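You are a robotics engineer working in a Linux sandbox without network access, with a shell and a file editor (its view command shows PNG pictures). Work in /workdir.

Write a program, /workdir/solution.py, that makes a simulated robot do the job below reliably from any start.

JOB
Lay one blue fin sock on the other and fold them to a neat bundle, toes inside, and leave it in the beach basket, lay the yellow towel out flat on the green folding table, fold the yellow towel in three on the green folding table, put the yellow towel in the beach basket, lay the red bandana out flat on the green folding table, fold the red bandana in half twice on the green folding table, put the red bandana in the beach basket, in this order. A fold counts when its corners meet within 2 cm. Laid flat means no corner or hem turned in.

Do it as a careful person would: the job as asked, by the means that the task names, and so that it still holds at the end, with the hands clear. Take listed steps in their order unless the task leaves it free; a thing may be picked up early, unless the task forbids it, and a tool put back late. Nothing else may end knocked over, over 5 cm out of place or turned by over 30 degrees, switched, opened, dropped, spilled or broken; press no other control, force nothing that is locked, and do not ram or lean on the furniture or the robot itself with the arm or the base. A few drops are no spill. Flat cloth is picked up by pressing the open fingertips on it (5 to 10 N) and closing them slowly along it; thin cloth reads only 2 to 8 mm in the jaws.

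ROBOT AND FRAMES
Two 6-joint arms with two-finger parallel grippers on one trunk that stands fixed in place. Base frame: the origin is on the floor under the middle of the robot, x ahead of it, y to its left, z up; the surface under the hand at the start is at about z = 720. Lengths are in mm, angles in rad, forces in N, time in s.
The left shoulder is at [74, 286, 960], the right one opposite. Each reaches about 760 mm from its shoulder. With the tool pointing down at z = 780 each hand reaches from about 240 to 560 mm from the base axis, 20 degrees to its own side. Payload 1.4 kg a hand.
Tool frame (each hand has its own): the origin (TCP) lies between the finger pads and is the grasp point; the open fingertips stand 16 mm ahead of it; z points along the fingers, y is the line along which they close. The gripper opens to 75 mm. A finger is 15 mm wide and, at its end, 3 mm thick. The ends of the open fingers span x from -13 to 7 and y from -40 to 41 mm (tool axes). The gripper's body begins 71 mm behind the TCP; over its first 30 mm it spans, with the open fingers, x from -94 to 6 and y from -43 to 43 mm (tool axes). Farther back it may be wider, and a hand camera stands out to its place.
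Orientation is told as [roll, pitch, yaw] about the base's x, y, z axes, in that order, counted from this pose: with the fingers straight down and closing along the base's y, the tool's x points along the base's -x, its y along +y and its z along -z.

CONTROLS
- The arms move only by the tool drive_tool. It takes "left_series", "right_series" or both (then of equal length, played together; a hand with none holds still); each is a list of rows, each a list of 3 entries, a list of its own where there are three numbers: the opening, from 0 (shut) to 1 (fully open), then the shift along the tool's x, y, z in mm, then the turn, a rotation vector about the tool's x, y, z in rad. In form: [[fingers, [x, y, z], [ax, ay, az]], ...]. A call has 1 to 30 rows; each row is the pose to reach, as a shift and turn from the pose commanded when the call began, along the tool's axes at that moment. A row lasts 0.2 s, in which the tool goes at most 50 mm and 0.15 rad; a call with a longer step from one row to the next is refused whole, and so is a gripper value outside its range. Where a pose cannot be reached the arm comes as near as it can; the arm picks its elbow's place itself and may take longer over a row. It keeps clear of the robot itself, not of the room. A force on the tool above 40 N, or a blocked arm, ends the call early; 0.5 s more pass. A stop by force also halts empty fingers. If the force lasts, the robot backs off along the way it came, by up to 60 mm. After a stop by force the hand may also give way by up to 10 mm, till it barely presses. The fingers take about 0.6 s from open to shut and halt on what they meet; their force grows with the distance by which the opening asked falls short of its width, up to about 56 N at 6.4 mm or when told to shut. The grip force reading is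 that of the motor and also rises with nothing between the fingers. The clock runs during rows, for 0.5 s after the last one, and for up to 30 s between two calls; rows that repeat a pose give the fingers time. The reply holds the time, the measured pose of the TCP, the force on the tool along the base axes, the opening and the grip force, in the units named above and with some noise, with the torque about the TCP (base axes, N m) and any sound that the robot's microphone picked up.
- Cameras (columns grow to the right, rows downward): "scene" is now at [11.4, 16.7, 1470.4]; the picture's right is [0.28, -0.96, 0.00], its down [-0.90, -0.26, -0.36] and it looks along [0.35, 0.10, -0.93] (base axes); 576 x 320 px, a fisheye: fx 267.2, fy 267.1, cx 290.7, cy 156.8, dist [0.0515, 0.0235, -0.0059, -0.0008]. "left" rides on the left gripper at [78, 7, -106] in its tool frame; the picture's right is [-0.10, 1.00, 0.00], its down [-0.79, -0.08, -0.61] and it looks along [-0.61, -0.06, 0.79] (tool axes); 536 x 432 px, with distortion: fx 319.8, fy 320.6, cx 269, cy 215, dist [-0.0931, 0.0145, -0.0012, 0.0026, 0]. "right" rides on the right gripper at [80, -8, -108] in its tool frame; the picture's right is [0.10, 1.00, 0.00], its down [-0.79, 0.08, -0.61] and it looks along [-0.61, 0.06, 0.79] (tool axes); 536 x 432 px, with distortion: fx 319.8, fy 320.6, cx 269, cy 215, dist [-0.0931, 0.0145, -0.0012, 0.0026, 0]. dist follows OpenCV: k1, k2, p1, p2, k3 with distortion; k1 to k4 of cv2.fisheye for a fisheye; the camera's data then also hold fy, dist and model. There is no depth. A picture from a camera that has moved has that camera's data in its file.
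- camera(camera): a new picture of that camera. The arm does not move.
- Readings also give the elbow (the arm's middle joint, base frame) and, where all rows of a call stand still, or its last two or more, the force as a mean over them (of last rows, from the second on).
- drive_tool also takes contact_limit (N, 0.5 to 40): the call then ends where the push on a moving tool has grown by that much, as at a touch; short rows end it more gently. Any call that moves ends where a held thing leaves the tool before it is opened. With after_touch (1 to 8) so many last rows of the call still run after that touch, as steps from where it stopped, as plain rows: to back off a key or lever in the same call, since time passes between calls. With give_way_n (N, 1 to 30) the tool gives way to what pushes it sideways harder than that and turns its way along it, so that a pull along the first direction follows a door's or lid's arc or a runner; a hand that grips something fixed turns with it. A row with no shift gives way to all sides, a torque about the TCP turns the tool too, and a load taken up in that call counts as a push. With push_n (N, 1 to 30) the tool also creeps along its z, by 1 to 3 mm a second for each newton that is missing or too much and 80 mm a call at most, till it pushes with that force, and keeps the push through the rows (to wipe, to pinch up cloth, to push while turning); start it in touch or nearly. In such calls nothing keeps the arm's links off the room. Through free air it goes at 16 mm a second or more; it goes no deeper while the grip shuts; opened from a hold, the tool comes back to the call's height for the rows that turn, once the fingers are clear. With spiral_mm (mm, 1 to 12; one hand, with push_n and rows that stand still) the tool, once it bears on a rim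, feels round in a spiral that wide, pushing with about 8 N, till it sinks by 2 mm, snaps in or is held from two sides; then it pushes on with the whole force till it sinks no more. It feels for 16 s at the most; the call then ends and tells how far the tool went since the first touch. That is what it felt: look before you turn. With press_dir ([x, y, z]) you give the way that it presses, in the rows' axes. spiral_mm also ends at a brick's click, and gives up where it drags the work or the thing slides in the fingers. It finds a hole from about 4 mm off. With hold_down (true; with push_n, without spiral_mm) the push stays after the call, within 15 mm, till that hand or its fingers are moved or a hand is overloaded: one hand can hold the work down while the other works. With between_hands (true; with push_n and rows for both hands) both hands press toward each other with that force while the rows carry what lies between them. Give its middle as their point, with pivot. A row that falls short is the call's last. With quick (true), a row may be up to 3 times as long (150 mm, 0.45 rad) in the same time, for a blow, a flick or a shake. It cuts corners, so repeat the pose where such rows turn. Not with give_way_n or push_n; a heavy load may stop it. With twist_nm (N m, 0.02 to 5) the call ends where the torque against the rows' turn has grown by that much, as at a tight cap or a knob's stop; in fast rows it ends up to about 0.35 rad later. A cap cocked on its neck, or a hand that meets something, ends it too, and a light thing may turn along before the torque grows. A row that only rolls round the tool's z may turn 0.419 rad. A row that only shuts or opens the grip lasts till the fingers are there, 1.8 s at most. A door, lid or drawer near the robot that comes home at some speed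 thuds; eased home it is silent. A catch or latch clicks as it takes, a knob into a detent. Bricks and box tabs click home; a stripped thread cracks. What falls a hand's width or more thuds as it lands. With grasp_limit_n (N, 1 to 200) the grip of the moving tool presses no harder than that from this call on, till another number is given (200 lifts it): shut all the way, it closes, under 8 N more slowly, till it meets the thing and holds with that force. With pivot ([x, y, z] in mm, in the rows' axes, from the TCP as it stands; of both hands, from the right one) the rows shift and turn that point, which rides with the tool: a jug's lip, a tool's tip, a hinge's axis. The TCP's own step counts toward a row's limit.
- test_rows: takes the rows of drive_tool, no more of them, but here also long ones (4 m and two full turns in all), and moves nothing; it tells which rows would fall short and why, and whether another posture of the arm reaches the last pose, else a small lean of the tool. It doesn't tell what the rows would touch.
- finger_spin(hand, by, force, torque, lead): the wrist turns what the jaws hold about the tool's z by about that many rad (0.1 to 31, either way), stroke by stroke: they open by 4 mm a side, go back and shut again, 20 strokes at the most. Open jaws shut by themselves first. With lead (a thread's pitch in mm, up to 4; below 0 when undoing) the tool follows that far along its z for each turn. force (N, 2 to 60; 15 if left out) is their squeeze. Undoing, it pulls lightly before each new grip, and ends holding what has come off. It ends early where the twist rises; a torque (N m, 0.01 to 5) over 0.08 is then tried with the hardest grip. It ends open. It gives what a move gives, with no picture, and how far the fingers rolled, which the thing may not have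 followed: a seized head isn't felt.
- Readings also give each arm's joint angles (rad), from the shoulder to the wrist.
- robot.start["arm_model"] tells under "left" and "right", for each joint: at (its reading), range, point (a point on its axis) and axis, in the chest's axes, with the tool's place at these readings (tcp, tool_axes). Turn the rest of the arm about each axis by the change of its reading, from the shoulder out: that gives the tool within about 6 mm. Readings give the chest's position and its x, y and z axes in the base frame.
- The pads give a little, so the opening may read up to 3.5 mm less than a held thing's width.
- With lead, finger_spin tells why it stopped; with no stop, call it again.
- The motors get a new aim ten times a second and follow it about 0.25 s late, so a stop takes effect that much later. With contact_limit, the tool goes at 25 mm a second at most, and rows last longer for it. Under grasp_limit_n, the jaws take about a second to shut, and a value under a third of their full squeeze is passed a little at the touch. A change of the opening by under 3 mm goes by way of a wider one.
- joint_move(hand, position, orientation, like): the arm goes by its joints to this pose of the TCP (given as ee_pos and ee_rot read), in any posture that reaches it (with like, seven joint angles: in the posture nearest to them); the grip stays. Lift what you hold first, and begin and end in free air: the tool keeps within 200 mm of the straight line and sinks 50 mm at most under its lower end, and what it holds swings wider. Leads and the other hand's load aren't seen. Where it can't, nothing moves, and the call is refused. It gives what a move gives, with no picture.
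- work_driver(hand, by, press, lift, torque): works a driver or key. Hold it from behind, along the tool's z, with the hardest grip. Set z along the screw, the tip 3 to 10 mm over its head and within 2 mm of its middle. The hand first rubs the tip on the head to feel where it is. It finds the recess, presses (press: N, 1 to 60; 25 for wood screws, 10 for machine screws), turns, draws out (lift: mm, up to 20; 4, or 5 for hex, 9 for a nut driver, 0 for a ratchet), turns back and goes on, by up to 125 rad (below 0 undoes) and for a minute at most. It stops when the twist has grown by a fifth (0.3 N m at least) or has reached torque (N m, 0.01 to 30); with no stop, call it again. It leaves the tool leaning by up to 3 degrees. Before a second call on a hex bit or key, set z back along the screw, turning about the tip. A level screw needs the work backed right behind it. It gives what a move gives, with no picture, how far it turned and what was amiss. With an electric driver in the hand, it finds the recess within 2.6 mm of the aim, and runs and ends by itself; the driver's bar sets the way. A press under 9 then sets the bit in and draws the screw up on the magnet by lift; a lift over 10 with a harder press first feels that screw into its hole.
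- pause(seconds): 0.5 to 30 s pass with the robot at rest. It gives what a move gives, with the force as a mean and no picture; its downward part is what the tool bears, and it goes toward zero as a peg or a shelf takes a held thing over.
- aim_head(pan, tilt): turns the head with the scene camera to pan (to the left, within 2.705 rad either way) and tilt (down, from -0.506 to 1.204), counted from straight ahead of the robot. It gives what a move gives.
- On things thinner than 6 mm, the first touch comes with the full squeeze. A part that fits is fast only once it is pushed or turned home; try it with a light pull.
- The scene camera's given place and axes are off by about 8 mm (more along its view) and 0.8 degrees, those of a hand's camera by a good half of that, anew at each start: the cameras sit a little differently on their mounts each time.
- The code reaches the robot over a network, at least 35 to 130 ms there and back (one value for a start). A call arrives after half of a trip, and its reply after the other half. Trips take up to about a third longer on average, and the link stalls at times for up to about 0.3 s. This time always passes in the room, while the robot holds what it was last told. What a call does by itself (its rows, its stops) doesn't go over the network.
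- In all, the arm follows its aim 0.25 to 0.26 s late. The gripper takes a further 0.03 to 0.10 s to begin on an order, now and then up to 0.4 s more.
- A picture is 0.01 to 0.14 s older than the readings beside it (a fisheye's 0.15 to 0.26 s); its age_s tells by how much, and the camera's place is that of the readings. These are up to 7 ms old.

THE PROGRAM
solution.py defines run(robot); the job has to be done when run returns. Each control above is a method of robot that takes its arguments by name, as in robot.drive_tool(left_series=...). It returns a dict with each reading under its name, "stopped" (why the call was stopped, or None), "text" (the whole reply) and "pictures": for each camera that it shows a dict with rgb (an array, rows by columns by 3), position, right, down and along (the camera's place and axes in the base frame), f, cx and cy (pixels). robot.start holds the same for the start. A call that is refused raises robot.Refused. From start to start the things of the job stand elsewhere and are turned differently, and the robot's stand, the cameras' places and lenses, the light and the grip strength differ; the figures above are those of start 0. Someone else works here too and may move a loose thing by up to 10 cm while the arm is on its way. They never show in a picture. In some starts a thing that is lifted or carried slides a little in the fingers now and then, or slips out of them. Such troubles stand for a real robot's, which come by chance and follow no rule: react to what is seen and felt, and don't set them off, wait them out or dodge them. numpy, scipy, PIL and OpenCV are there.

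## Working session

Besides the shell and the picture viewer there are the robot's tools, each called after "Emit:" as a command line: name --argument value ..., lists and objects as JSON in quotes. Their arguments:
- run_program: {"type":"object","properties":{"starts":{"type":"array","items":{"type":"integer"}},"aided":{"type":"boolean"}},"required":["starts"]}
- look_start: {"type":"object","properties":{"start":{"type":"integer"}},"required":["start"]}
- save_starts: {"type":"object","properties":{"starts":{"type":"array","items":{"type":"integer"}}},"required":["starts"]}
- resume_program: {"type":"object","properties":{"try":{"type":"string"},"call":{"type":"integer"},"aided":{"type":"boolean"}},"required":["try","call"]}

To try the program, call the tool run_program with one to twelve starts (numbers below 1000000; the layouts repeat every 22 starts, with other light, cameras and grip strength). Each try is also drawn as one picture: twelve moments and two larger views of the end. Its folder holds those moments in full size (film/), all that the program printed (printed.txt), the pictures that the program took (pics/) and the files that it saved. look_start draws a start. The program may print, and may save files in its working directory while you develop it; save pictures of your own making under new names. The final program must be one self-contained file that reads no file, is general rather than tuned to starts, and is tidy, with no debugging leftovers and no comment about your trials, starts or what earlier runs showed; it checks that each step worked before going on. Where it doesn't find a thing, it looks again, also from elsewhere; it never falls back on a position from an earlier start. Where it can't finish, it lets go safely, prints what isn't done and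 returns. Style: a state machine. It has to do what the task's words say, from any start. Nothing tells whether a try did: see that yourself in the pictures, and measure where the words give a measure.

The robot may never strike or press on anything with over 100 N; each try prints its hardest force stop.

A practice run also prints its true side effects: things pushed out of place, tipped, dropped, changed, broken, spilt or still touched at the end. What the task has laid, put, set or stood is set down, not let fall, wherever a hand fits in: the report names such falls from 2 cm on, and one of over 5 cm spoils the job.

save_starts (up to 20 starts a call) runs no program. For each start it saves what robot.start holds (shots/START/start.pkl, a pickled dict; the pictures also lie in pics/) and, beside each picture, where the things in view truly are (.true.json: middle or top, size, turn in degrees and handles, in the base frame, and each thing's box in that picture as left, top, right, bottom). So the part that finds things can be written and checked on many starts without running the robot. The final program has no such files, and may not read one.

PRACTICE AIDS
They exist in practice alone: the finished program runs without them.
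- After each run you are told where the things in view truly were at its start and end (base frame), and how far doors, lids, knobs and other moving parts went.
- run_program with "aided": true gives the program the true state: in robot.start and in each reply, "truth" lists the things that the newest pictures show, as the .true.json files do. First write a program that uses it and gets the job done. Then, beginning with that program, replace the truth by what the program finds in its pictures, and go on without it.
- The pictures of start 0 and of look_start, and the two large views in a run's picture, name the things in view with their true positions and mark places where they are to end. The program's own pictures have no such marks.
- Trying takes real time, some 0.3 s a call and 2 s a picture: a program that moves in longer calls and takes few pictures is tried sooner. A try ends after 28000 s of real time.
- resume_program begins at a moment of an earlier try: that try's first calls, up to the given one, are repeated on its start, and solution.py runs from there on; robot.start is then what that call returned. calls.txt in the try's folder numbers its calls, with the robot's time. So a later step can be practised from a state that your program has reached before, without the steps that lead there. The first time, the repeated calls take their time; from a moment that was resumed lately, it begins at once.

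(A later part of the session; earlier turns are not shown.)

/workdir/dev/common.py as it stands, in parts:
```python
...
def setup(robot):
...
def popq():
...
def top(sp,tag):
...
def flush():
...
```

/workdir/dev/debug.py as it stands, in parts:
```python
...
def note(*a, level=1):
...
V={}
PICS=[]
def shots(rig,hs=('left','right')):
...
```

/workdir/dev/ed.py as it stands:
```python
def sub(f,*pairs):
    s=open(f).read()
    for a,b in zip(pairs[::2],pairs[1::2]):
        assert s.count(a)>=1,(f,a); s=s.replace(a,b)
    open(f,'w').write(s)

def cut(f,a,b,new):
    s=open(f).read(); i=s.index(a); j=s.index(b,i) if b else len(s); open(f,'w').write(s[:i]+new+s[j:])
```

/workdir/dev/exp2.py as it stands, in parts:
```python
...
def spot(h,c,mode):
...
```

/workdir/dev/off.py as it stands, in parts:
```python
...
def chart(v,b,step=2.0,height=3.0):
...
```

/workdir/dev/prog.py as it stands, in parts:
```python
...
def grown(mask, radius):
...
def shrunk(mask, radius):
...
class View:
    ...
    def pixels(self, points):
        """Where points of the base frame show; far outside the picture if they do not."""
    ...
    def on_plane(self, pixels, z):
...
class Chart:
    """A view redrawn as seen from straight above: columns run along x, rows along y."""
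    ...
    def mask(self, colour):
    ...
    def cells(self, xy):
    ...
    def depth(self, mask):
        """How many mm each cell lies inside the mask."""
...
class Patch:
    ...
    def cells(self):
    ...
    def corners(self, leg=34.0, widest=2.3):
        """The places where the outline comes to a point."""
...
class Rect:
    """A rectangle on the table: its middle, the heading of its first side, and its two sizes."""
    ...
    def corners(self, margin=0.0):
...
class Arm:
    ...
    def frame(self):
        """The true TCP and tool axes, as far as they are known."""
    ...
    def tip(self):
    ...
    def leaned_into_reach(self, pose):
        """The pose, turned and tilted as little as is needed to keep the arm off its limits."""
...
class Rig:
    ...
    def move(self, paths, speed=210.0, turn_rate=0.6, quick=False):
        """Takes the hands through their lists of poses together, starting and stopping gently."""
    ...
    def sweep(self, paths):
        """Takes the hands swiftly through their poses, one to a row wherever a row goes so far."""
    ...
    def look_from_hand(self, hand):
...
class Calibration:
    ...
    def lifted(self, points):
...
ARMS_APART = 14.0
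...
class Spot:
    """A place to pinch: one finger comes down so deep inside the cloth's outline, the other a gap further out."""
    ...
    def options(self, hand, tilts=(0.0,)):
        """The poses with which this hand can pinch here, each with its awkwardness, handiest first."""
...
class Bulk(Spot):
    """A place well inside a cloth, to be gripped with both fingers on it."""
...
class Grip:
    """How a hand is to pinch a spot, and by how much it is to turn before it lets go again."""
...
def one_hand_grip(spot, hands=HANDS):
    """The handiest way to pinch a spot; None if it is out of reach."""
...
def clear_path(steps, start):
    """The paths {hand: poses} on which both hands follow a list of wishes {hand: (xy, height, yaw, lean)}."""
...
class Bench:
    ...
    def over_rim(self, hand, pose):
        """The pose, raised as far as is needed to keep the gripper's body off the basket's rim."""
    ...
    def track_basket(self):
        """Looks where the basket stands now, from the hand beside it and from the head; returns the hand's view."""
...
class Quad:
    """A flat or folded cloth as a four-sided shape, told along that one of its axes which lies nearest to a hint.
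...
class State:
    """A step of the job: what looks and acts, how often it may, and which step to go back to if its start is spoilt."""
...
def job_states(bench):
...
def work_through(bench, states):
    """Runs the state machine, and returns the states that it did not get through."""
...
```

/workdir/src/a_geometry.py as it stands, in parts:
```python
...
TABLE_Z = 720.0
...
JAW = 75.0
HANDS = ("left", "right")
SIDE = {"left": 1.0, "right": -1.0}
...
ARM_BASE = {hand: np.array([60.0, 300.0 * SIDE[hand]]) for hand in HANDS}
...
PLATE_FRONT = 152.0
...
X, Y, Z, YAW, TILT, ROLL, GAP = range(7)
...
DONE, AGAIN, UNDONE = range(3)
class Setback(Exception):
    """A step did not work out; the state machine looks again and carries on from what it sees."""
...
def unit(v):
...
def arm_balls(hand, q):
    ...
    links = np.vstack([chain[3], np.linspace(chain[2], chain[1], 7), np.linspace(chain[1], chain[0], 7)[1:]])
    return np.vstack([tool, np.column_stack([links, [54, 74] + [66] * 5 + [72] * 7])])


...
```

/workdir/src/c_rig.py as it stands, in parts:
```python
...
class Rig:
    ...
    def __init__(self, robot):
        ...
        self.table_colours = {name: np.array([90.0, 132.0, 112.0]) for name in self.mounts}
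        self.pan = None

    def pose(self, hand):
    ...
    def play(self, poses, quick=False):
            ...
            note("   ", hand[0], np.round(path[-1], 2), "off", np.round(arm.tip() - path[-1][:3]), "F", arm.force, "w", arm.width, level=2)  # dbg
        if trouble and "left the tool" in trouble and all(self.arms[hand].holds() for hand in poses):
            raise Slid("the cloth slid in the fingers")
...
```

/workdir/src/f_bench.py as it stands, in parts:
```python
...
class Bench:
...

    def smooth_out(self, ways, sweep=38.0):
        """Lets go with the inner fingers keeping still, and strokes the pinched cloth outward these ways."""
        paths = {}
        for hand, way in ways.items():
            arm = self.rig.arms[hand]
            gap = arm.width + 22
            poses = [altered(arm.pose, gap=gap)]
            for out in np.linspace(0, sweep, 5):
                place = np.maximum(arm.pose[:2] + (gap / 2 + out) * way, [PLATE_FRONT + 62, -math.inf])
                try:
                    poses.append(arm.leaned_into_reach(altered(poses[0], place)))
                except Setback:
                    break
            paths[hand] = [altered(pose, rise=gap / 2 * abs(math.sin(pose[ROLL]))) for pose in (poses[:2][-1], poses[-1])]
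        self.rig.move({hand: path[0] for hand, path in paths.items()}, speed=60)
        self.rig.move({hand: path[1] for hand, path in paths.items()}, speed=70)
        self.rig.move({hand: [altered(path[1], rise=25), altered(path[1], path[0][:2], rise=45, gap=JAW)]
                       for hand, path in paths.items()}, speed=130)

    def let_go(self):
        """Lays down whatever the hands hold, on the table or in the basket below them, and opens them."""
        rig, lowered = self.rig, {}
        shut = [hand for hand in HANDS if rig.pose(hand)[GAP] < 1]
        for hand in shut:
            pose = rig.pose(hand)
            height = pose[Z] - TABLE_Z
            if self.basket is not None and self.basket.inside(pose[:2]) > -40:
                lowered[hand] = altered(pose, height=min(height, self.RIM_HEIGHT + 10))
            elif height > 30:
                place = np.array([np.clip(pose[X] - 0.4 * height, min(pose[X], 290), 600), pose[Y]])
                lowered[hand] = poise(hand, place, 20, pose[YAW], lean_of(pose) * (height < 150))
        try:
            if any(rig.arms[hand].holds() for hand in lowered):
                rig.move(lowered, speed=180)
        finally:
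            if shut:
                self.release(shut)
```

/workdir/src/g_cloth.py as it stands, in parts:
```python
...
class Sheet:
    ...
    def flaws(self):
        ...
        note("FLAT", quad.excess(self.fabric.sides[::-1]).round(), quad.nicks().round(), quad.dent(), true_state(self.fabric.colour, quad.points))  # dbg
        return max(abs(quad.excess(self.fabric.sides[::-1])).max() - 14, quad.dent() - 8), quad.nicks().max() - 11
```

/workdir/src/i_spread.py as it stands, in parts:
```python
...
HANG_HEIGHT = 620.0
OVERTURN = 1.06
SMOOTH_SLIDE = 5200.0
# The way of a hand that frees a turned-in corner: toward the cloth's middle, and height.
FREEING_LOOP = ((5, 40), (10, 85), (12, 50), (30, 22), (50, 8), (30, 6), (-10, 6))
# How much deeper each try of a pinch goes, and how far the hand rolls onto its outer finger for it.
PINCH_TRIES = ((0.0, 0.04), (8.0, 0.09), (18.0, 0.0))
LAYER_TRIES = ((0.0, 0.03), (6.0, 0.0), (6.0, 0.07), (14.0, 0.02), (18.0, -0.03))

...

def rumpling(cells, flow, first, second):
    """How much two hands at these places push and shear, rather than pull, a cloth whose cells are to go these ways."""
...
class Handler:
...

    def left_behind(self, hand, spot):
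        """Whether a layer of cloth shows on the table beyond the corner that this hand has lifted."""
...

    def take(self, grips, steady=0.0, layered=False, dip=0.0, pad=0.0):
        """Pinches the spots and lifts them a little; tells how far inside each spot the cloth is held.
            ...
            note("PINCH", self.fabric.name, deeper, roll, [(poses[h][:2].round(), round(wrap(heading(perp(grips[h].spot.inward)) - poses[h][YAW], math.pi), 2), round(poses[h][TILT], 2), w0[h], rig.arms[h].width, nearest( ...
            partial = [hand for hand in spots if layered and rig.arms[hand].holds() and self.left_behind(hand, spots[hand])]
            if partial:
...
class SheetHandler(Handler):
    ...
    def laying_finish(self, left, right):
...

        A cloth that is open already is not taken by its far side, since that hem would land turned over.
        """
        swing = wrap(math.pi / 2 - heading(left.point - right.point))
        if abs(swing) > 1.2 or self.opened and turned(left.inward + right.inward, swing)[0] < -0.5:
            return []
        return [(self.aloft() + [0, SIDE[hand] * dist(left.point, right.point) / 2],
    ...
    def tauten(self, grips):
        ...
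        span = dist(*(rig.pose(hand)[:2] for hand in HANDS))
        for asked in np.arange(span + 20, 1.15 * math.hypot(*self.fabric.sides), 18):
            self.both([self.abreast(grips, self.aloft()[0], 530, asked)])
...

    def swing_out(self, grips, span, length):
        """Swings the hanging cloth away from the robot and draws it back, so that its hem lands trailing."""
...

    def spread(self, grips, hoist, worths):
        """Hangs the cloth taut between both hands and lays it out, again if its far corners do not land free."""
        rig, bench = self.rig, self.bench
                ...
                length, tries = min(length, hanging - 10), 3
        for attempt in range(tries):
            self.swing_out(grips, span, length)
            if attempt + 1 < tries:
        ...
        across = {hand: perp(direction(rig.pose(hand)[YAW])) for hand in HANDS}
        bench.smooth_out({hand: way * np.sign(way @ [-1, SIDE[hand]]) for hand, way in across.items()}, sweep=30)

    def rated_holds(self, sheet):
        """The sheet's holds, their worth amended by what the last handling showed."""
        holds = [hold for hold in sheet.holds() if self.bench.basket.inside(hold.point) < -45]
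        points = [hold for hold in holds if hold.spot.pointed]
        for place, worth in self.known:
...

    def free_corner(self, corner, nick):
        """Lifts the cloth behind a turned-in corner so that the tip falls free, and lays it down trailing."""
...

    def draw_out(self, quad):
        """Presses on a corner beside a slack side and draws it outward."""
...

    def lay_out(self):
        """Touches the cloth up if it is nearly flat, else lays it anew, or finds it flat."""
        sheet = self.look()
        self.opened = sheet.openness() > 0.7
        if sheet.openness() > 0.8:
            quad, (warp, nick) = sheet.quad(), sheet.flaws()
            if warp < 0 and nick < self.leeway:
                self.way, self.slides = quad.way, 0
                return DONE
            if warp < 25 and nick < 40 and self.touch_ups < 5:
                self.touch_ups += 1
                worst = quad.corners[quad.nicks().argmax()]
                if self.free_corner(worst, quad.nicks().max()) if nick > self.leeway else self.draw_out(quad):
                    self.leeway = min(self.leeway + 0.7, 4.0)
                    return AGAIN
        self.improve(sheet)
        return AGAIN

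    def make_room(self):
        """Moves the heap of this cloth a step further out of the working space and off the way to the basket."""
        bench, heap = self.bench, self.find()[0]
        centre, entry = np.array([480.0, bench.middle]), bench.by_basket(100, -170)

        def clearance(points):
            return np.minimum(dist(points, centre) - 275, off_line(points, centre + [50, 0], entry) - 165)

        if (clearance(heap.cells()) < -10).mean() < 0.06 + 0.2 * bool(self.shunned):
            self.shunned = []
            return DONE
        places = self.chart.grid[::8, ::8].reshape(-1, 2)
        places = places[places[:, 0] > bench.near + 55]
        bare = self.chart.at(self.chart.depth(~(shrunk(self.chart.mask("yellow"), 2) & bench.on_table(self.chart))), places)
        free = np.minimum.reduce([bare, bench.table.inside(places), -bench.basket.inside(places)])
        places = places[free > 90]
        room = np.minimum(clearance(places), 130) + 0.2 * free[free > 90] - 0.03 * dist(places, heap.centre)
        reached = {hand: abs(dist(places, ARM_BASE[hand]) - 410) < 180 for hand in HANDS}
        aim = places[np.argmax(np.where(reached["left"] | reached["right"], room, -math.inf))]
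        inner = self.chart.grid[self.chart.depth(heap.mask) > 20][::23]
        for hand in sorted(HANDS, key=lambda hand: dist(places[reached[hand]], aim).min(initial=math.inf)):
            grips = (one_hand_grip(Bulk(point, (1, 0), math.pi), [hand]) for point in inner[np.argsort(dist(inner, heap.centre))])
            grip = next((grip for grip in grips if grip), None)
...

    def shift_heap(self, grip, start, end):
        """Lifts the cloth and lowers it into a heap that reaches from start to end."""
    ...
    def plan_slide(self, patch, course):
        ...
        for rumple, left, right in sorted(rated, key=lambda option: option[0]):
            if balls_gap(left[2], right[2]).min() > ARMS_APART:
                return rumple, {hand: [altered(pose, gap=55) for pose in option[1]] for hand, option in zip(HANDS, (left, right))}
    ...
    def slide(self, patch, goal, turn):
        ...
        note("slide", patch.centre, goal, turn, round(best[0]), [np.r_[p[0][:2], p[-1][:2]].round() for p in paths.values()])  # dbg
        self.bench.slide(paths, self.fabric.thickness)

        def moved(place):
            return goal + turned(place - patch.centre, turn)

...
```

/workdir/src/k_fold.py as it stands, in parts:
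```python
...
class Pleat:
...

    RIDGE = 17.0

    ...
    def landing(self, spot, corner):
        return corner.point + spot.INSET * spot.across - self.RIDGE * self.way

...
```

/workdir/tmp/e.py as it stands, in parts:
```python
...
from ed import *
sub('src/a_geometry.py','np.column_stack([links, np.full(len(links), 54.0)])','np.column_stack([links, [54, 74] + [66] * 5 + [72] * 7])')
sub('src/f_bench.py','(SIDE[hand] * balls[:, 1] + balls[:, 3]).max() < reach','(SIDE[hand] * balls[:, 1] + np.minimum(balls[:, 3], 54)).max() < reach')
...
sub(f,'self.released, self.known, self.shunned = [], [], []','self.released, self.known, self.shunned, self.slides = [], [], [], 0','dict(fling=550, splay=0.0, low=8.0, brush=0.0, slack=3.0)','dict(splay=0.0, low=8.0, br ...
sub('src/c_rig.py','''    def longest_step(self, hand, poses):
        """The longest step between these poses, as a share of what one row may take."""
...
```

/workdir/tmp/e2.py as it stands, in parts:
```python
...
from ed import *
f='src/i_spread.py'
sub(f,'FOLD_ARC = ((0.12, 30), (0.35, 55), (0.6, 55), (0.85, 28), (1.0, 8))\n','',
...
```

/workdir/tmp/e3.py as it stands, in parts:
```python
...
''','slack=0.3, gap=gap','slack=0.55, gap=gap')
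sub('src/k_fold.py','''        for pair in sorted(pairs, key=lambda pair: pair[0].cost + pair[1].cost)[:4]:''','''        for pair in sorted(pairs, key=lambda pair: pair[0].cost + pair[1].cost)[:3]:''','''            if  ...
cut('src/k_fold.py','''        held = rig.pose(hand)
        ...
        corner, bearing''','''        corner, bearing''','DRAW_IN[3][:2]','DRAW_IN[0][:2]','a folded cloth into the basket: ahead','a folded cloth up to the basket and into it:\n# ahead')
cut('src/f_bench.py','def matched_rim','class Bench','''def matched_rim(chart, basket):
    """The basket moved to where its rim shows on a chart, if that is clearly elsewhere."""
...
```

```bash
cd /workdir && cat > tmp/e1.py <<'E'
import sys; sys.path.insert(0,'dev')
from ed import *
sub('src/a_geometry.py','[54, 74] + [66]','[54, 82] + [66]')
cut('src/f_bench.py','    def smooth_out(self',None,'''    def smooth_out(self, ways, sweep=38.0):
        """Lets go with the inner fingers keeping still, and strokes the pinched cloth outward these ways."""
        arms = self.rig.arms
        stroke = [{hand: altered(arms[hand].pose, gap=arms[hand].width + 22) for hand in ways}]
        for out in np.linspace(0, sweep, 5):
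            places = {hand: np.maximum(pose[:2] + (pose[GAP] / 2 + out) * ways[hand], [PLATE_FRONT + 62, -math.inf])
                      for hand, pose in stroke[0].items()}
            try:
                poses = {hand: arms[hand].leaned_into_reach(altered(pose, places[hand])) for hand, pose in stroke[0].items()}
            except Setback:
                break
            if len(poses) == 2 and arms_gap(poses) < min(ARMS_APART, arms_gap(stroke[0])) - 5:
                break
            stroke.append(poses)
        first, last = ({hand: altered(pose, rise=pose[GAP] / 2 * abs(math.sin(pose[ROLL]))) for hand, pose in poses.items()}
                       for poses in (stroke[:2][-1], stroke[-1]))
        self.rig.move(first, speed=60)
        self.rig.move(last, speed=70)
        self.rig.move({hand: [altered(last[hand], rise=25), altered(first[hand], rise=45, gap=JAW)] for hand in ways}, speed=130)

    def part_arms(self):
        """Swings the arms a little away from each other if they have come close."""
        poses = {hand: self.rig.pose(hand) for hand in HANDS}
        if arms_gap(poses) < ARMS_APART + 10:
            for hand, pose in poses.items():
                pose[:2] = ARM_BASE[hand] + turned(pose[:2] - ARM_BASE[hand], 0.15 * SIDE[hand])
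                pose[Z:TILT] += 15, 0.15 * SIDE[hand]
            self.rig.move(poses, speed=100)

    def let_go(self):
        """Lays down whatever the hands hold, on the table or in the basket below them, and opens them."""
        rig, paths = self.rig, {}
        shut = [hand for hand in HANDS if rig.pose(hand)[GAP] < 1]
        for hand in shut:
            pose = rig.pose(hand)
            height = pose[Z] - TABLE_Z
            if height < 200 and self.basket.inside(pose[:2]) > -40:
                paths[hand] = [altered(pose, height=min(height, self.RIM_HEIGHT + 10))]
            elif height > 30:
                y = np.clip(pose[Y], self.middle - 200, self.middle + 200) if height > 200 else pose[Y]
                x = np.clip(pose[X] - 0.4 * height, min(pose[X], 290), 600)
                paths[hand] = [poise(hand, (pose[X], y), height, pose[YAW], lean_of(pose)),
                               poise(hand, (x, y), 20, pose[YAW], lean_of(pose) * (height < 150))]
        try:
            if any(rig.arms[hand].holds() for hand in paths):
                rig.move(paths, speed=180)
        finally:
            self.part_arms()
            if shut:
                self.release(shut)
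''')
f='src/i_spread.py'
sub(f,'''# The way of a hand that frees a turned-in corner: toward the cloth's middle, and height.
FREEING_LOOP = ((5, 40), (10, 85), (12, 50), (30, 22), (50, 8), (30, 6), (-10, 6))
''','',
'LAYER_TRIES = ((0.0, 0.03), (6.0, 0.0), (6.0, 0.07), (14.0, 0.02), (18.0, -0.03))','LAYER_TRIES = ((3.0, 0.05), (6.0, 0.07), (12.0, 0.04), (6.0, 0.09), (14.0, 0.07))',
'OVERTURN = 1.06','SWING_MIDDLE = 470.0\nOVERTURN = 1.06',
'1.15 * math.hypot(*self.fabric.sides), 18','1.06 * math.hypot(*self.fabric.sides), 18',
'''        A cloth that is open already is not taken by its far side, since that hem would land turned over.
''','''        An open cloth is not taken by its far side if it is too long to be laid outward.
''',
'''        if abs(swing) > 1.2 or self.opened and turned(left.inward + right.inward, swing)[0] < -0.5:
''','''        lengthwise = dist(left.point, right.point) < 0.7 * self.fabric.sides[1]
        if abs(swing) > 1.2 or self.opened and lengthwise and on_far_side(left, right):
''',
'def rumpling(','''def on_far_side(left, right):
    """Whether the cloth lies on the robot's side of these two spots."""
    return (left.inward + right.inward) @ perp(unit(left.point - right.point)) > 0.5


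def rumpling(''')
cut(f,'    def swing_out(','    def spread(','''    def swing_out(self, grips, span, length, away):
        """Swings the hanging cloth out and draws it back, so that its hem lands trailing; with away, the other way round."""
        def at(x, height, slack=12.0):
            return self.abreast(grips, 2 * SWING_MIDDLE - x if away else x, height, span - slack)

        end, high = np.clip(640 - length, self.bench.near + 62, 310), min(length + 40, 540)
        self.both([at(440, max(0.75 * high, self.rig.pose("left")[Z] - TABLE_Z - 20)), at(360, high)],
                  speed=330, turn_rate=1.0, quick=True)
        marks = [(440, high), (570, high), (670, high), (620, high - 25)]
        marks += list(zip((535, 460, 390), np.linspace(high - 25, max(0.2 * length, length - 270), 4)[1:]))
        self.rig.sweep(clear_path([at(*mark) for mark in marks], {hand: self.rig.pose(hand) for hand in HANDS}))
        self.both([at(end + 45, 25, 3.0), at(end, 8.0, 3.0)], speed=160)
        self.check_held(HANDS)

''')
sub(f,'''        for attempt in range(tries):
            self.swing_out(grips, span, length)''','''        away = tries > 1 and length < 440 and on_far_side(grips["left"].spot, grips["right"].spot)
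        for attempt in range(tries):
            self.swing_out(grips, span, length, away)''',
'again if its far corners do not land free."""','''again if its loose corners do not land free.

        A hem that was taken on the far side is laid down there again, since it would else land turned over.
        """''',
'way * np.sign(way @ [-1, SIDE[hand]])','way * np.sign(way @ [1 if away else -1, SIDE[hand]])',
'''        holds = [hold for hold in sheet.holds() if self.bench.basket.inside(hold.point) < -45]
''','''        room = self.room_from_others()
        holds = [hold for hold in sheet.holds() if self.bench.basket.inside(hold.point) < -45 and self.chart.at(room, hold.point) > 45]
''',
'''    def rated_holds(''','''    def room_from_others(self):
        """How far each cell of the last chart lies from the other sheet."""
        other = self.chart.mask("red" if self.fabric is TOWEL else "yellow") & self.bench.on_table(self.chart)
        return self.chart.depth(~grown(shrunk(other, 4), 4))

    def rated_holds(''')
cut(f,'    def free_corner(','    def draw_out(','')
cut(f,'    def lay_out(','    def shift_heap(','''    def lay_out(self):
        """Touches the cloth up if it only has a wrinkle, else lays it anew, or finds it flat."""
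        sheet = self.look()
        self.opened = sheet.openness() > 0.7
        if sheet.openness() > 0.8:
            quad, (warp, nick) = sheet.quad(), sheet.flaws()
            if warp < 0 and nick < self.leeway:
                self.way, self.slides = quad.way, 0
                return DONE
            self.leeway += 0.7 * (warp < 0)
            hem_turned = (quad.excess(self.fabric.sides[::-1]).reshape(2, 2) < -27).all(0).any()
            if warp < 25 and nick < self.leeway and not hem_turned and self.touch_ups < 4 and self.draw_out(quad):
                self.touch_ups += 1
                return AGAIN
        self.improve(sheet)
        return AGAIN

    def make_room(self):
        """Moves the heap of this cloth a step further out of the working space and off the way to the basket."""
        bench, heap = self.bench, self.find()[0]
        space, entry = Rect((480.0, bench.middle), 0.0, (800.0, 540.0)), bench.by_basket(100, -170)

        def clearance(points):
            return np.minimum(-space.inside(points), off_line(points, space.centre + [50, 0], entry) - 135)

        if (clearance(heap.cells()) < 0).mean() < 0.04 + 0.2 * bool(self.shunned):
            self.shunned = []
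            return DONE
        places = self.chart.grid[::8, ::8].reshape(-1, 2)
        places = places[places[:, 0] > bench.near + 55]
        free = np.minimum.reduce([self.chart.at(self.room_from_others(), places), bench.table.inside(places), -bench.basket.inside(places)])
        places = places[free > 90]
        room = np.minimum(clearance(places), 130) + 0.3 * np.minimum(-space.inside(places), 200) + 0.1 * free[free > 90]
        reached = {hand: abs(dist(places, ARM_BASE[hand]) - 410) < 180 for hand in HANDS}
        aim = places[np.argmax(np.where(reached["left"] | reached["right"], room, -math.inf))]
        inner = self.chart.grid[self.chart.depth(heap.mask) > 20][::23]
        for hand in sorted(HANDS, key=lambda hand: dist(places[reached[hand]], aim).min(initial=math.inf)):
            grips = (one_hand_grip(Bulk(point, (1, 0), math.pi), [hand]) for point in inner[np.argsort(dist(inner, heap.centre))])
            grip = next((grip for grip in grips if grip), None)
            if grip:
                own, room = places[reached[hand]], room[reached[hand]]
                end = own[dist(own, aim).argmin()]
                self.shift_heap(grip, own[np.argmax(room - 3 * abs(dist(own, end) - 90))], end)
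                self.shunned = [end]
                return AGAIN
        raise Setback(f"the {self.fabric.name} lies out of reach")

''')
sub('src/g_cloth.py','quad.dent() - 8','quad.dent() - 11')
sub('src/k_fold.py','RIDGE = 17.0','RIDGE = 8.0','corner.point + spot.INSET * spot.across - self.RIDGE','corner.point + (spot.INSET - 5) * spot.across - self.RIDGE')
E
python3 tmp/e1.py; python3 dev/build.py; cat tmp/t4.py; cat dev/beh.py | head -20; sed -n 30,50p tmp/t2.py; (time python3 tmp/t2.py 3 1) 2>&1 | tail -120 | cut -c1-120 | grep -v "^ *$" | awk '{printf "%s | ", $0} END {print ""}' | sed 's/  */ /g' | cut -c1-4000
```

```text
import sys,re,glob,pickle; sys.path.insert(0,'dev')
from off import *
rows=[]
for f in sorted(glob.glob('runs/063*/log.txt')):
    R=f[:-8]; E=pickle.load(open('dev/cache/%s.pkl'%R.split('start')[1],'rb'))[1]
    for l in open(f):
        m=re.match(r'\[(\d+) \d+s\]\s+behind (\w+) \d+ (\d+) \[ *(\d+)\. +(\d+)',l)
        if m:
            n,v,b,T=next(load(R,m[2],int(m[1]),int(m[1]))); a=Arm(m[2],pickle.load(open(R+'/meta/%04d.pkl'%n,'rb'))['reply']); a.errors=E[m[2]]; tip=a.tip()
            below=v.on_plane(v.pixels(tip),TABLE_Z)[0]; c=Chart(v,below-110,below+110,1.0); N=np.cross(a.frame()[1][:,0],tip-v.origin); N/=np.linalg.norm(N[:2])
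            o=(c.grid-below)@N[:2]; red=c.mask('red'); o*=-np.sign(o[red].mean()); w=c.mask('white')&~grown(c.mask('green'),4)&(c.image[...,1]>0.75*c.image[...,0])&(dist(c.grid,below)>25)
            rows.append((int(m[4])>100, int(m[5])>42, int(np.sort(o[red])[-20]), int(np.sort(o[w])[-15]) if w.sum()>15 else -99))
for k in ((0,1),(0,0),(1,1)): print(k,sorted((r[3],r[2]) for r in rows if r[:2]==k))
import glob,re,pickle,cv2,numpy as np,sys
o=[]
for f in sorted(glob.glob('runs/%s*/log.txt'%sys.argv[1])):
    for l in open(f):
        m=re.match(r'\[(\d+) \d+s\]\s+behind (\w)\w+ \d+ (\d+) \[ *(\d+)\. +(\d+)',l)
        if m:
            d=pickle.load(open(f[:-7]+'meta/%04d.pkl'%int(m[1]),'rb'))
            im=cv2.resize(d['picture']['rgb'][20:260,110:430,::-1],(176,132),interpolation=cv2.INTER_AREA)
            cv2.putText(im,f[14:-8]+' '+' '.join(m.groups()),(2,126),0,0.42,(0,255,255),1); o.append(im)
print(len(o)); o=o[:54]
while len(o)%9:o.append(o[0]*0)
cv2.imwrite('tmp/a.png',np.vstack([np.hstack(o[i:i+9]) for i in range(0,len(o),9)]))
        tr('lay',S[o].act); q=sp.look().quad()
        for c in q.corners: tr('free',lambda:sp.free_corner(c,20))
        q.sides[0]-=25; tr('draw',lambda:sp.draw_out(q))
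        for i in range(len(F.creases)+2):
            for j in range(5):
                if tr(S[o+1+i].name,S[o+1+i].act)!=AGAIN: break
        W[col]=box(*b.by_basket(70,-150),0.7*SIDE[b.basket_hand],*F.creases[-1].size); tr('again',S[o+2+len(F.creases)].act)
 toes 1 0s | cuffs 1 0s | toes 0 0s | cuffs 0 0s | stow 0 1s | check 0 0s | room 1 0s | -> [514. 544.] | room 0 0s | lay 0 0s | free Traceback (most recent call last): | File "/workdir/dev/fake.py", line 40, in tr | try: r=f() | ~^^ | File "/workdir/tmp/t2.py", line 31, in <lambda> | for c in q.corners: tr('free',lambda:sp.free_corner(c,20)) | ^^^^^^^^^^^^^^ | AttributeError: 'Folder' object has no attribute 'free_corner' | 0s | free Traceback (most recent call last): | File "/workdir/dev/fake.py", line 40, in tr | try: r=f() | ~^^ | File "/workdir/tmp/t2.py", line 31, in <lambda> | for c in q.corners: tr('free',lambda:sp.free_corner(c,20)) | ^^^^^^^^^^^^^^ | AttributeError: 'Folder' object has no attribute 'free_corner' | 0s | free Traceback (most recent call last): | File "/workdir/dev/fake.py", line 40, in tr | try: r=f() | ~^^ | File "/workdir/tmp/t2.py", line 31, in <lambda> | for c in q.corners: tr('free',lambda:sp.free_corner(c,20)) | ^^^^^^^^^^^^^^ | AttributeError: 'Folder' object has no attribute 'free_corner' | 0s | free Traceback (most recent call last): | File "/workdir/dev/fake.py", line 40, in tr | try: r=f() | ~^^ | File "/workdir/tmp/t2.py", line 31, in <lambda> | for c in q.corners: tr('free',lambda:sp.free_corner(c,20)) | ^^^^^^^^^^^^^^ | AttributeError: 'Folder' object has no attribute 'free_corner' | 0s | draw True 0s | slide [472. -7.] -1.57 [462. 79.] -0.86 | fold the towel in three 1 3s | slide [465. -10.] -0.71 [465. 35.] -0.39 | fold the towel in three 1 4s | slide [496. -8.] -0.32 [490.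 -0.] -0.32 | fold the towel in three 1 2s | flip | fold the towel in three 1 1s | fold the towel in three 0 0s | slide [482. 68.] -0.52 [473. 64.] -0.52 | put the towel in the basket 1 1s | draw | put the towel in the basket 0 1s | check the towel in the basket 0 0s | draw | again 1 1s | lay 0 0s | free Traceback (most recent call last): | File "/workdir/dev/fake.py", line 40, in tr | try: r=f() | ~^^ | File "/workdir/tmp/t2.py", line 31, in <lambda> | for c in q.corners: tr('free',lambda:sp.free_corner(c,20)) | ^^^^^^^^^^^^^^ | AttributeError: 'Folder' object has no attribute 'free_corner' | 0s | free Traceback (most recent call last): | File "/workdir/dev/fake.py", line 40, in tr | try: r=f() | ~^^ | File "/workdir/tmp/t2.py", line 31, in <lambda> | for c in q.corners: tr('free',lambda:sp.free_corner(c,20)) | ^^^^^^^^^^^^^^ | AttributeError: 'Folder' object has no attribute 'free_corner' | 0s | free Traceback (most recent call last): | File "/workdir/dev/fake.py", line 40, in tr | try: r=f() | ~^^ | File "/workdir/tmp/t2.py", line 31, in <lambda> | for c in q.corners: tr('free',lambda:sp.free_corner(c,20)) | ^^^^^^^^^^^^^^ | AttributeError: 'Folder' object has no attribute 'free_corner' | 0s | free Traceback (most recent call last): | File "/workdir/dev/fake.py", line 40, in tr | try: r=f() | ~^^ | File "/workdir/tmp/t2.py", line 31, in <lambda> | for c in q.corners: tr('free',lambda:sp.free_corner(c,20)) | ^^^^^^^^^^^^^^ | AttributeError: 'Folder' object has no attribute 'free_corner' | 0s | draw True 0s | slide [485. 29.] -0.0 [478. 36.] -0.0 | fold the bandana in half 1 1s | flip | fold the bandana in half 1 1s | fold the bandana in half 0 0s | slide [420. -2.] 1.57 [430. -0.] 1.57 | fold the bandana in half again 1 1s | flip | fold the bandana in half again 1 6s |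 fold the bandana in half again 0 0s | draw | put the bandana in the basket 0 1s | check the bandana in the basket 0 0s | draw | again 1 1s | real	0m54.956s | user	1m10.158s | sys	0m1.219s | 
```

```bash
cd /workdir && sed -i '/free_corner/d' tmp/t2.py && cat > tmp/e2.py <<'E'
import sys; sys.path.insert(0,'dev')
from ed import *
f='src/i_spread.py'
cut(f,'    def left_behind(','    def take(','''    def left_behind(self, hand):
        """Whether a layer of cloth, with its white border, shows beyond the corner that this hand has lifted."""
        view, arm = self.rig.look_from_hand(hand), self.rig.arms[hand]
        below = view.on_plane(view.pixels(arm.tip()), TABLE_Z)[0]
        chart = Chart(view, below - 110, below + 110, 1.0)
        cloth, beyond = chart.mask(self.fabric.colour), (chart.grid - below) @ unit(np.cross(arm.frame()[1][:, 0], arm.tip() - view.origin)[:2])
        beyond *= -np.sign(beyond[cloth].sum())
        border = (chart.mask("white") & ~grown(chart.mask("green"), 4) & (chart.image[..., 1] > 0.75 * chart.image[..., 0])
                  & (dist(chart.grid, below) > 25))
        note("  behind", hand, (beyond[cloth] > 27).sum(), (beyond[border] > 10).sum(), np.sort(dist(own(self.fabric.colour), arm.tip()))[:2].round())  # dbg
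        return (beyond[cloth] > 27).sum() >= 20 and (beyond[border] > 10).sum() >= 15

''')
sub(f,'self.left_behind(hand, spots[hand])','self.left_behind(hand)')
E
python3 tmp/e2.py; sed -i 's/\[54, 82\]/[54, 74]/' src/a_geometry.py; python3 dev/build.py; python3 tmp/t2.py 1 7 2>&1 | grep "slide\|layout"; sed -i 's/\[54, 74\]/[54, 79]/' src/a_geometry.py; python3 dev/build.py; python3 tmp/t2.py 1 7 2>&1 | grep "slide\|layout"
cat > dev/exp26.py <<'E'
def experiment(robot):
    global SWING_MIDDLE
    V.update(popq()); b=setup(robot); sp=job_states(b)[V.get('k',11)].act.__self__; rig=b.rig
    for SWING_MIDDLE in V['mids']:
        s=sp.look(); s.flaws(); q=Quad(s.patch,direction(0),sp.fabric.bite); top(sp,'T')
        spots=[Spot(c.point,c.inward,sp.fabric.bite,pointed=True) for c in q.corners[1:3]]
        plan=sp.plan_spread(*spots)
        if not plan: sp.slide(s.patch,s.patch.centre-[45,0],0); note('noplan',[p.point for p in spots]); continue
        sp.spread(*plan,{p:1 for p in spots})
    sp.look().flaws(); top(sp,'T'); flush()
E
echo "mids=[470,470,460,460]" > dev/queue.txt; python3 dev/build.py dev/exp26.py
```

```text
layout 1 68.0
     slide [472.  -7.] -1.57 [462.  79.] -0.86
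     slide [465. -10.] -0.71 [465.  35.] -0.39
     slide [496.  -8.] -0.32 [490.  -0.] -0.32
     slide [482.  68.] -0.52 [473.  64.] -0.52
     slide [485.  29.] -0.0 [478.  36.] -0.0
     slide [420.  -2.] 1.57 [430.  -0.] 1.57
     slide [482.  68.] -0.78 [473.  64.] -0.78
layout 7 0.0
     slide [475.   0.] 1.57 [465.  -0.] 0.86
     slide [457.   5.] 0.71 [465.   0.] 0.71
     slide [500.   0.] 0.0 [490.  -0.] 0.0
     slide [520.   0.] -0.43 [510.   0.] -0.43
     slide [488.  -0.] 0.0 [478.  -0.] 0.0
     slide [420.   0.] 1.57 [430.   0.] 1.57
     slide [520.   0.] -0.69 [510.  -0.] -0.69
layout 1 68.0
     slide [472.  -7.] -1.57 [462.  79.] -0.86
     slide [465. -10.] -0.71 [465.  35.] -0.39
     slide [496.  -8.] -0.32 [490.  -0.] -0.32
     slide [482.  68.] -0.52 [473.  64.] -0.52
     slide [485.  29.] -0.0 [478.  36.] -0.0
     slide [420.  -2.] 1.57 [430.  -0.] 1.57
layout 7 0.0
     slide [475.   0.] 1.57 [465.  -0.] 0.86
     slide [457.   5.] 0.71 [465.   0.] 0.39
     slide [500.  -0.] 0.32 [490.  -0.] 0.32
     slide [520.   0.] -0.43 [510.  -0.] -0.43
     slide [488.  -0.] 0.0 [478.  -0.] 0.0
     slide [420.   0.] 1.57 [430.   0.] 1.57
```

Emit:
resume_program --try "063_start14" --call 86 --aided true

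```text
start 14: the program ran to its end; ended at 292 s after 100 calls; force stops 0; side effects: none; picture: runs/064_start14/film.png
truly, at the start (base frame, mm): beach basket top [390.0, -473.0, 724.0], turned 90.0 degrees; blue fin sock middle [380.0, 26.0, 723.0], its own corners (two of the hem, then the upper outer ends) [[229.0, 134.0, 726.0], [343.0, -49.0, 722.0], [566.0, -33.0, 723.0], [556.0, 42.0, 726.0]], the middle of its top edge [359.0, 47.0, 722.0], 100% lying open; blue fin sock middle [375.0, -150.0, 723.0], its own corners (two of the hem, then the upper outer ends) [[254.0, -9.0, 726.0], [320.0, -215.0, 722.0], [541.0, -253.0, 723.0], [549.0, -178.0, 726.0]], the middle of its top edge [359.0, -125.0, 722.0], 100% lying open; yellow towel middle [283.0, 346.0, 742.0], its own corners [[235.0, 385.0, 723.0], [328.0, 464.0, 724.0], [380.0, 411.0, 734.0], [218.0, 207.0, 727.0]], 26% lying open; green folding table top [500.0, -40.0, 720.0], turned -90.0 degrees; red bandana middle [571.0, 309.0, 749.0], its own corners [[593.0, 307.0, 721.0], [491.0, 185.0, 722.0], [617.0, 322.0, 721.0], [634.0, 451.0, 721.0]], 15% lying open
truly, at the end (base frame, mm): beach basket top [390.0, -473.0, 724.0], turned 90.0 degrees; blue fin sock middle [524.0, -555.0, 738.0], its own corners (two of the hem, then the upper outer ends) [[564.0, -561.0, 728.0], [467.0, -519.0, 725.0], [542.0, -611.0, 726.0], [555.0, -611.0, 749.0]], the middle of its top edge [508.0, -558.0, 758.0], 41% lying open; blue fin sock middle [530.0, -558.0, 766.0], its own corners (two of the hem, then the upper outer ends) [[559.0, -577.0, 739.0], [460.0, -552.0, 772.0], [558.0, -584.0, 736.0], [517.0, -585.0, 750.0]], the middle of its top edge [532.0, -544.0, 774.0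], 30% lying open; yellow towel middle [308.0, 446.0, 746.0], its own corners [[271.0, 492.0, 723.0], [379.0, 524.0, 723.0], [329.0, 532.0, 735.0], [318.0, 327.0, 723.0]], 21% lying open; green folding table top [500.0, -40.0, 720.0], turned -90.0 degrees; red bandana middle [467.0, 2.0, 721.0], its own corners [[267.0, 213.0, 723.0], [672.0, 192.0, 721.0], [666.0, -204.0, 740.0], [261.0, -192.0, 721.0]], 100% lying open; beach basket middle [390.0, -473.0, 740.0], turned 90.0 degrees
truly, parts that move: jaw of the second pink peg turns from 0 (shut) to 17 (open) degrees: -0 at the start, -0 to -0 on the way, -0 at the end
```

```bash
cd /workdir; W=170 dev/ev 064 14 "FLAT|taut|lay|noplan|Trace|SETB|PINCH|TEXT|STOP"; cp runs/064_start14/row*.png tmp/a.png
```

```text
[6] FLAT [-2 0 -7 -0] [9 1 2 1] 2.69 T open 1 top 11 sides [390 410 413 402] z [2 1 1 1] in [21 2 3 10]
[17] PINCH 0 0.04 [[658 209] 0.0 0.6 2.2 2.2 #1:5 [656 -191] 0.26 0.6 1.6 1.6 #2:6]
[21] taut 388.77 [2.2 #1:6 1.6 #2:12] length 460 396 flip [1 1] [-1.6 1.3]
[26] lay [0.8 0.58]
[32] FLAT [-4 -3 -10 3] [8 -5 4 1] 1.13 T open 0.98 top 15 sides [404 394 389 405] z [4 1 15 1] in [13 8 18 6]
[41] noplan [[697.17 -215.99] [711.14 196.82]]
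[44] FLAT [-3 -2 -3 2] [9 1 5 2] 0.61 T open 1 top 16 sides [403 411 395 404] z [4 1 16 1] in [15 8 11 5]
[55] PINCH 0 0.04 [[675 185] -0.52 0.6 2.5 2.4 #1:4 [665 -192] 0.26 0.6 2.0 2.0 #2:21]
[59] taut 373.76 [2.4 #1:5 2.0 #2:27] length 528 389 flip [1 1] [-1.0 1.3]
[64] lay [0.8 0.79]
[70] FLAT [-6 -4 -3 3] [8 -4 4 1] 1.12 T open 0.99 top 15 sides [406 408 395 401] z [2 1 15 1] in [13 4 13 6]
[81] PINCH 0 0.04 [[668 182] -0.26 0.6 1.8 1.6 #1:14 [680 -194] 0.52 0.6 1.9 1.8 #2:11]
[85] taut 371.28 [1.9 #1:14 1.9 #2:19] length 484 394 flip [1 1] [-1.3 1.0]
[90] lay [0.92 0.77]
[96] FLAT [-4 -0 -4 1] [10 -5 3 2] 0.20 T open 1 top 20 sides [405 406 396 405] z [3 1 20 1] in [14 7 13 5]
```

View /workdir/tmp/a.png

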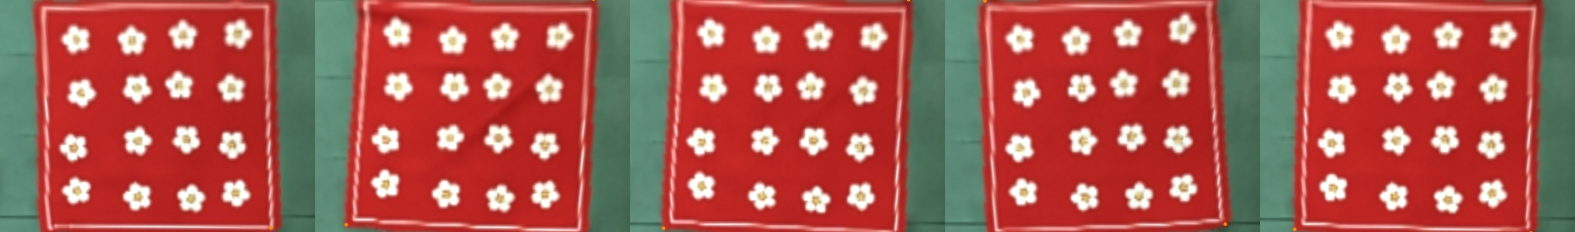

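```bash
cd /workdir && sed -i 's/\[54, 79\]/[54, 74]/' src/a_geometry.py && cat > tmp/e3.py <<'E'
import sys; sys.path.insert(0,'dev')
from ed import *
f='src/i_spread.py'
sub(f,'SWING_MIDDLE = 470.0','SWING_MIDDLE = 456.0','balls_gap(left[2], right[2]).min() > ARMS_APART:','balls_gap(left[2], right[2]).min() > ARMS_APART + 8 * self.rig.clashes:',
'''        self.bench.slide(paths, self.fabric.thickness)

''','''        self.bench.slide(paths, self.fabric.thickness)
        self.rig.clashes = 0

''')
sub('src/c_rig.py','''        self.pan = None
''','''        self.pan, self.clashes = None, 0
''','''        if trouble and "left the tool"''','''        self.clashes += "the other arm" in reply["text"]
        if trouble and "left the tool"''')
E
python3 tmp/e3.py; grep -h "other arm" runs/063*/log.txt | head -2 | cut -c1-400
cat > dev/exp27.py <<'E'
def experiment(robot):
    V.update(depth=42,gap=56,side=0,dip=0.04,aside=-40,far=135); V.update(popq()); b=setup(robot); sp=job_states(b)[7].act.__self__; rig=b.rig; h=b.basket_hand
    s=top(sp,'T'); q=Quad(s.patch,direction(0)); P=q.points; i=V['side']   # 0 right side, 1 far, 2 left, 3 near
    mid=(P[i]+P[(i+1)%4])/2; inward=perp(unit(P[(i+1)%4]-P[i])); L=q.sides[i-1]-20
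    grip=one_hand_grip(Spot(mid,inward,V['depth'],0.1,gap=V['gap']),[h])
    final=direction(b.basket.angle) if i%2==0 else np.array([0,-SIDE[h]])
    turn=wrap(heading(final)-heading(inward))
    a,e=(b.by_basket(V['far'],V['aside']),b.by_basket(-150,V['aside'])) if i%2==0 else (b.by_basket(-20,-110),b.by_basket(-20,50))
    cost,pose=min(grip.spot.options(h),key=lambda o:abs(o[1][YAW]+turn-outward(h,b.basket.centre))); grip=Grip(h,grip.spot,pose,0)
    sp.take({h:grip},0.5,dip=V['dip']); shots(rig,[h]); held=rig.pose(h)
    rig.move({h:[poise(h,held[:2]+f*L*inward,z,held[YAW]) for f,z in((0.1,0.4*L),(0.35,0.8*L),(0.6,L+10),(0.6,L+80))]},speed=150)
    note('HANG',rig.arms[h].width,(corners('yellow')-rig.arms[h].tip()).round()); PICS.append(rig.look_from_head().rgb[:,80:500]); note('HANG',rig.arms[h].width,(corners('yellow')-rig.arms[h].tip()).round())
    rig.move({h:[poise(h,a,L+80,held[YAW]+turn)]},speed=150); b.track_basket(); shots(rig)
    run=dist(a,e)
    rig.move({h:[b.over_rim(h,poise(h,a+w*unit(e-a),z+12,held[YAW]+turn)) for w,z in trailing(L,run)]},speed=130); shots(rig,[h])
    b.smooth_out({h:unit(e-a)},sweep=5)
    work_through(b,[State('check',sp.check_stowed,1)]); shots(rig,[h]); flush()
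E
printf "side=0\nside=1\n" > dev/queue.txt; python3 dev/build.py dev/exp27.py
```

```text
[452 769s] TEXT ['left hand out of reach, approached as far as the arm can: row 9 (row 9: the arm would meet the other arm; short by 35.0 mm and 0.017 rad)']
[469 793s] TEXT ['left hand out of reach, approached as far as the arm can: row 9 (row 9: the arm would meet the other arm; short by 27.0 mm and 0.0 rad)']
```

Emit:
resume_program --try "063_start7" --call 179 --aided true

```text
start 7: the program ran to its end; ended at 343 s after 45 calls; force stops 0; side effects: none; picture: runs/065_start7/film.png
truly, at the start (base frame, mm): beach basket top [476.0, -513.0, 724.0], turned -88.0 degrees; blue fin sock middle [430.0, -24.0, 723.0], its own corners (two of the hem, then the upper outer ends) [[279.0, 84.0, 726.0], [393.0, -100.0, 722.0], [616.0, -83.0, 723.0], [606.0, -8.0, 726.0]], the middle of its top edge [409.0, -3.0, 722.0], 100% lying open; blue fin sock middle [425.0, -201.0, 723.0], its own corners (two of the hem, then the upper outer ends) [[304.0, -59.0, 726.0], [370.0, -265.0, 722.0], [591.0, -303.0, 723.0], [599.0, -228.0, 726.0]], the middle of its top edge [409.0, -175.0, 722.0], 100% lying open; yellow towel middle [428.0, 295.0, 743.0], its own corners [[371.0, 310.0, 723.0], [415.0, 423.0, 725.0], [483.0, 387.0, 731.0], [349.0, 160.0, 756.0]], 24% lying open; green folding table top [550.0, -90.0, 720.0], turned -90.0 degrees; red bandana middle [726.0, 331.0, 750.0], its own corners [[748.0, 333.0, 721.0], [645.0, 210.0, 721.0], [787.0, 319.0, 723.0], [783.0, 450.0, 721.0]], 15% lying open
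truly, at the end (base frame, mm): beach basket top [473.0, -513.0, 724.0], turned -88.0 degrees; blue fin sock middle [613.0, -587.0, 764.0], its own corners (two of the hem, then the upper outer ends) [[657.0, -605.0, 725.0], [541.0, -593.0, 737.0], [638.0, -611.0, 736.0], [614.0, -607.0, 767.0]], the middle of its top edge [590.0, -565.0, 787.0], 36% lying open; blue fin sock middle [604.0, -592.0, 740.0], its own corners (two of the hem, then the upper outer ends) [[632.0, -594.0, 725.0], [552.0, -601.0, 725.0], [630.0, -642.0, 726.0], [639.0, -576.0, 730.0]], the middle of its top edge [611.0, -564.0, 751.0], 29% lying open; yellow towel middle [435.0, -480.0, 735.0], its own corners [[289.0, -401.0, 731.0], [583.0, -399.0, 727.0], [570.0, -558.0, 778.0], [288.0, -555.0, 735.0]], 36% lying open; green folding table top [550.0, -90.0, 720.0], turned -90.0 degrees; red bandana middle [726.0, 331.0, 750.0], its own corners [[748.0, 333.0, 721.0], [645.0, 210.0, 721.0], [787.0, 319.0, 723.0], [783.0, 450.0, 721.0]], 15% lying open; beach basket middle [473.0, -513.0, 740.0], turned -88.0 degrees
```

Emit:
resume_program --try "063_start7" --call 179 --aided true

```text
start 7: the program ran to its end; ended at 340 s after 45 calls; force stops 0; side effects: none; picture: runs/066_start7/film.png
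truly, at the start (base frame, mm): beach basket top [476.0, -513.0, 724.0], turned -88.0 degrees; blue fin sock middle [430.0, -24.0, 723.0], its own corners (two of the hem, then the upper outer ends) [[279.0, 84.0, 726.0], [393.0, -100.0, 722.0], [616.0, -83.0, 723.0], [606.0, -8.0, 726.0]], the middle of its top edge [409.0, -3.0, 722.0], 100% lying open; blue fin sock middle [425.0, -201.0, 723.0], its own corners (two of the hem, then the upper outer ends) [[304.0, -59.0, 726.0], [370.0, -265.0, 722.0], [591.0, -303.0, 723.0], [599.0, -228.0, 726.0]], the middle of its top edge [409.0, -175.0, 722.0], 100% lying open; yellow towel middle [428.0, 295.0, 743.0], its own corners [[371.0, 310.0, 723.0], [415.0, 423.0, 725.0], [483.0, 387.0, 731.0], [349.0, 160.0, 756.0]], 24% lying open; green folding table top [550.0, -90.0, 720.0], turned -90.0 degrees; red bandana middle [726.0, 331.0, 750.0], its own corners [[748.0, 333.0, 721.0], [645.0, 210.0, 721.0], [787.0, 319.0, 723.0], [783.0, 450.0, 721.0]], 15% lying open
truly, at the end (base frame, mm): blue fin sock middle [618.0, -584.0, 765.0], its own corners (two of the hem, then the upper outer ends) [[660.0, -605.0, 725.0], [544.0, -585.0, 741.0], [641.0, -611.0, 736.0], [617.0, -605.0, 767.0]], the middle of its top edge [601.0, -563.0, 792.0], 34% lying open; blue fin sock middle [608.0, -591.0, 741.0], its own corners (two of the hem, then the upper outer ends) [[635.0, -595.0, 725.0], [555.0, -596.0, 725.0], [632.0, -642.0, 726.0], [642.0, -576.0, 729.0]], the middle of its top edge [617.0, -563.0, 750.0], 29% lying open; yellow towel middle [457.0, -482.0, 745.0], its own corners [[402.0, -440.0, 727.0], [492.0, -374.0, 758.0], [489.0, -544.0, 727.0], [412.0, -544.0, 727.0]], 23% lying open; green folding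 table top [550.0, -90.0, 720.0], turned -90.0 degrees; red bandana middle [726.0, 331.0, 750.0], its own corners [[748.0, 333.0, 721.0], [645.0, 210.0, 721.0], [787.0, 319.0, 723.0], [783.0, 450.0, 721.0]], 15% lying open; beach basket middle [476.0, -513.0, 740.0], turned -88.0 degrees
```

```bash
cd /workdir; for r in 065 066; do W=200 dev/ev $r 7 "HANG|IN |Trace|SETB|PINCH|TEXT|STOP"; done; python3 -c "
import cv2,glob,numpy as np
cv2.imwrite('tmp/a.png',cv2.resize(np.vstack([cv2.imread(glob.glob('runs/%s_start7/row*.png'%r)[0]) for r in('065','066')]),None,fx=.85,fy=.85))"
```

```text
[24] PINCH towel 0 0.04 [[299 -112] 0.0 0.0 12.5 12.3 #3:74]
[26] HANG 11.40 [[-45 -50 -38] [-37 7 -285] [128 37 -229] [61 -31 26]]
[28] HANG 11.40 [[-45 -51 -38] [-36 6 -285] [127 27 -230] [61 -32 26]]
[44] IN 1 53804 [297 179 285 167] T [[-181 125 11] [113 118 7] [95 -40 58] [-187 -28 15]] top 58
[24] PINCH towel 0 0.04 [[368 18] 0.0 0.0 5.6 4.7 #3:133]
[26] HANG 4.70 [[24 -45 -208] [-1 57 -229] [64 17 -58] [83 20 -73]]
[28] HANG 4.70 [[27 -41 -209] [3 55 -230] [67 14 -56] [87 20 -71]]
[44] IN 1 33796 [216 178 223 176] T [[-69 83 7] [23 146 38] [15 -24 7] [-62 -21 7]] top 69
```

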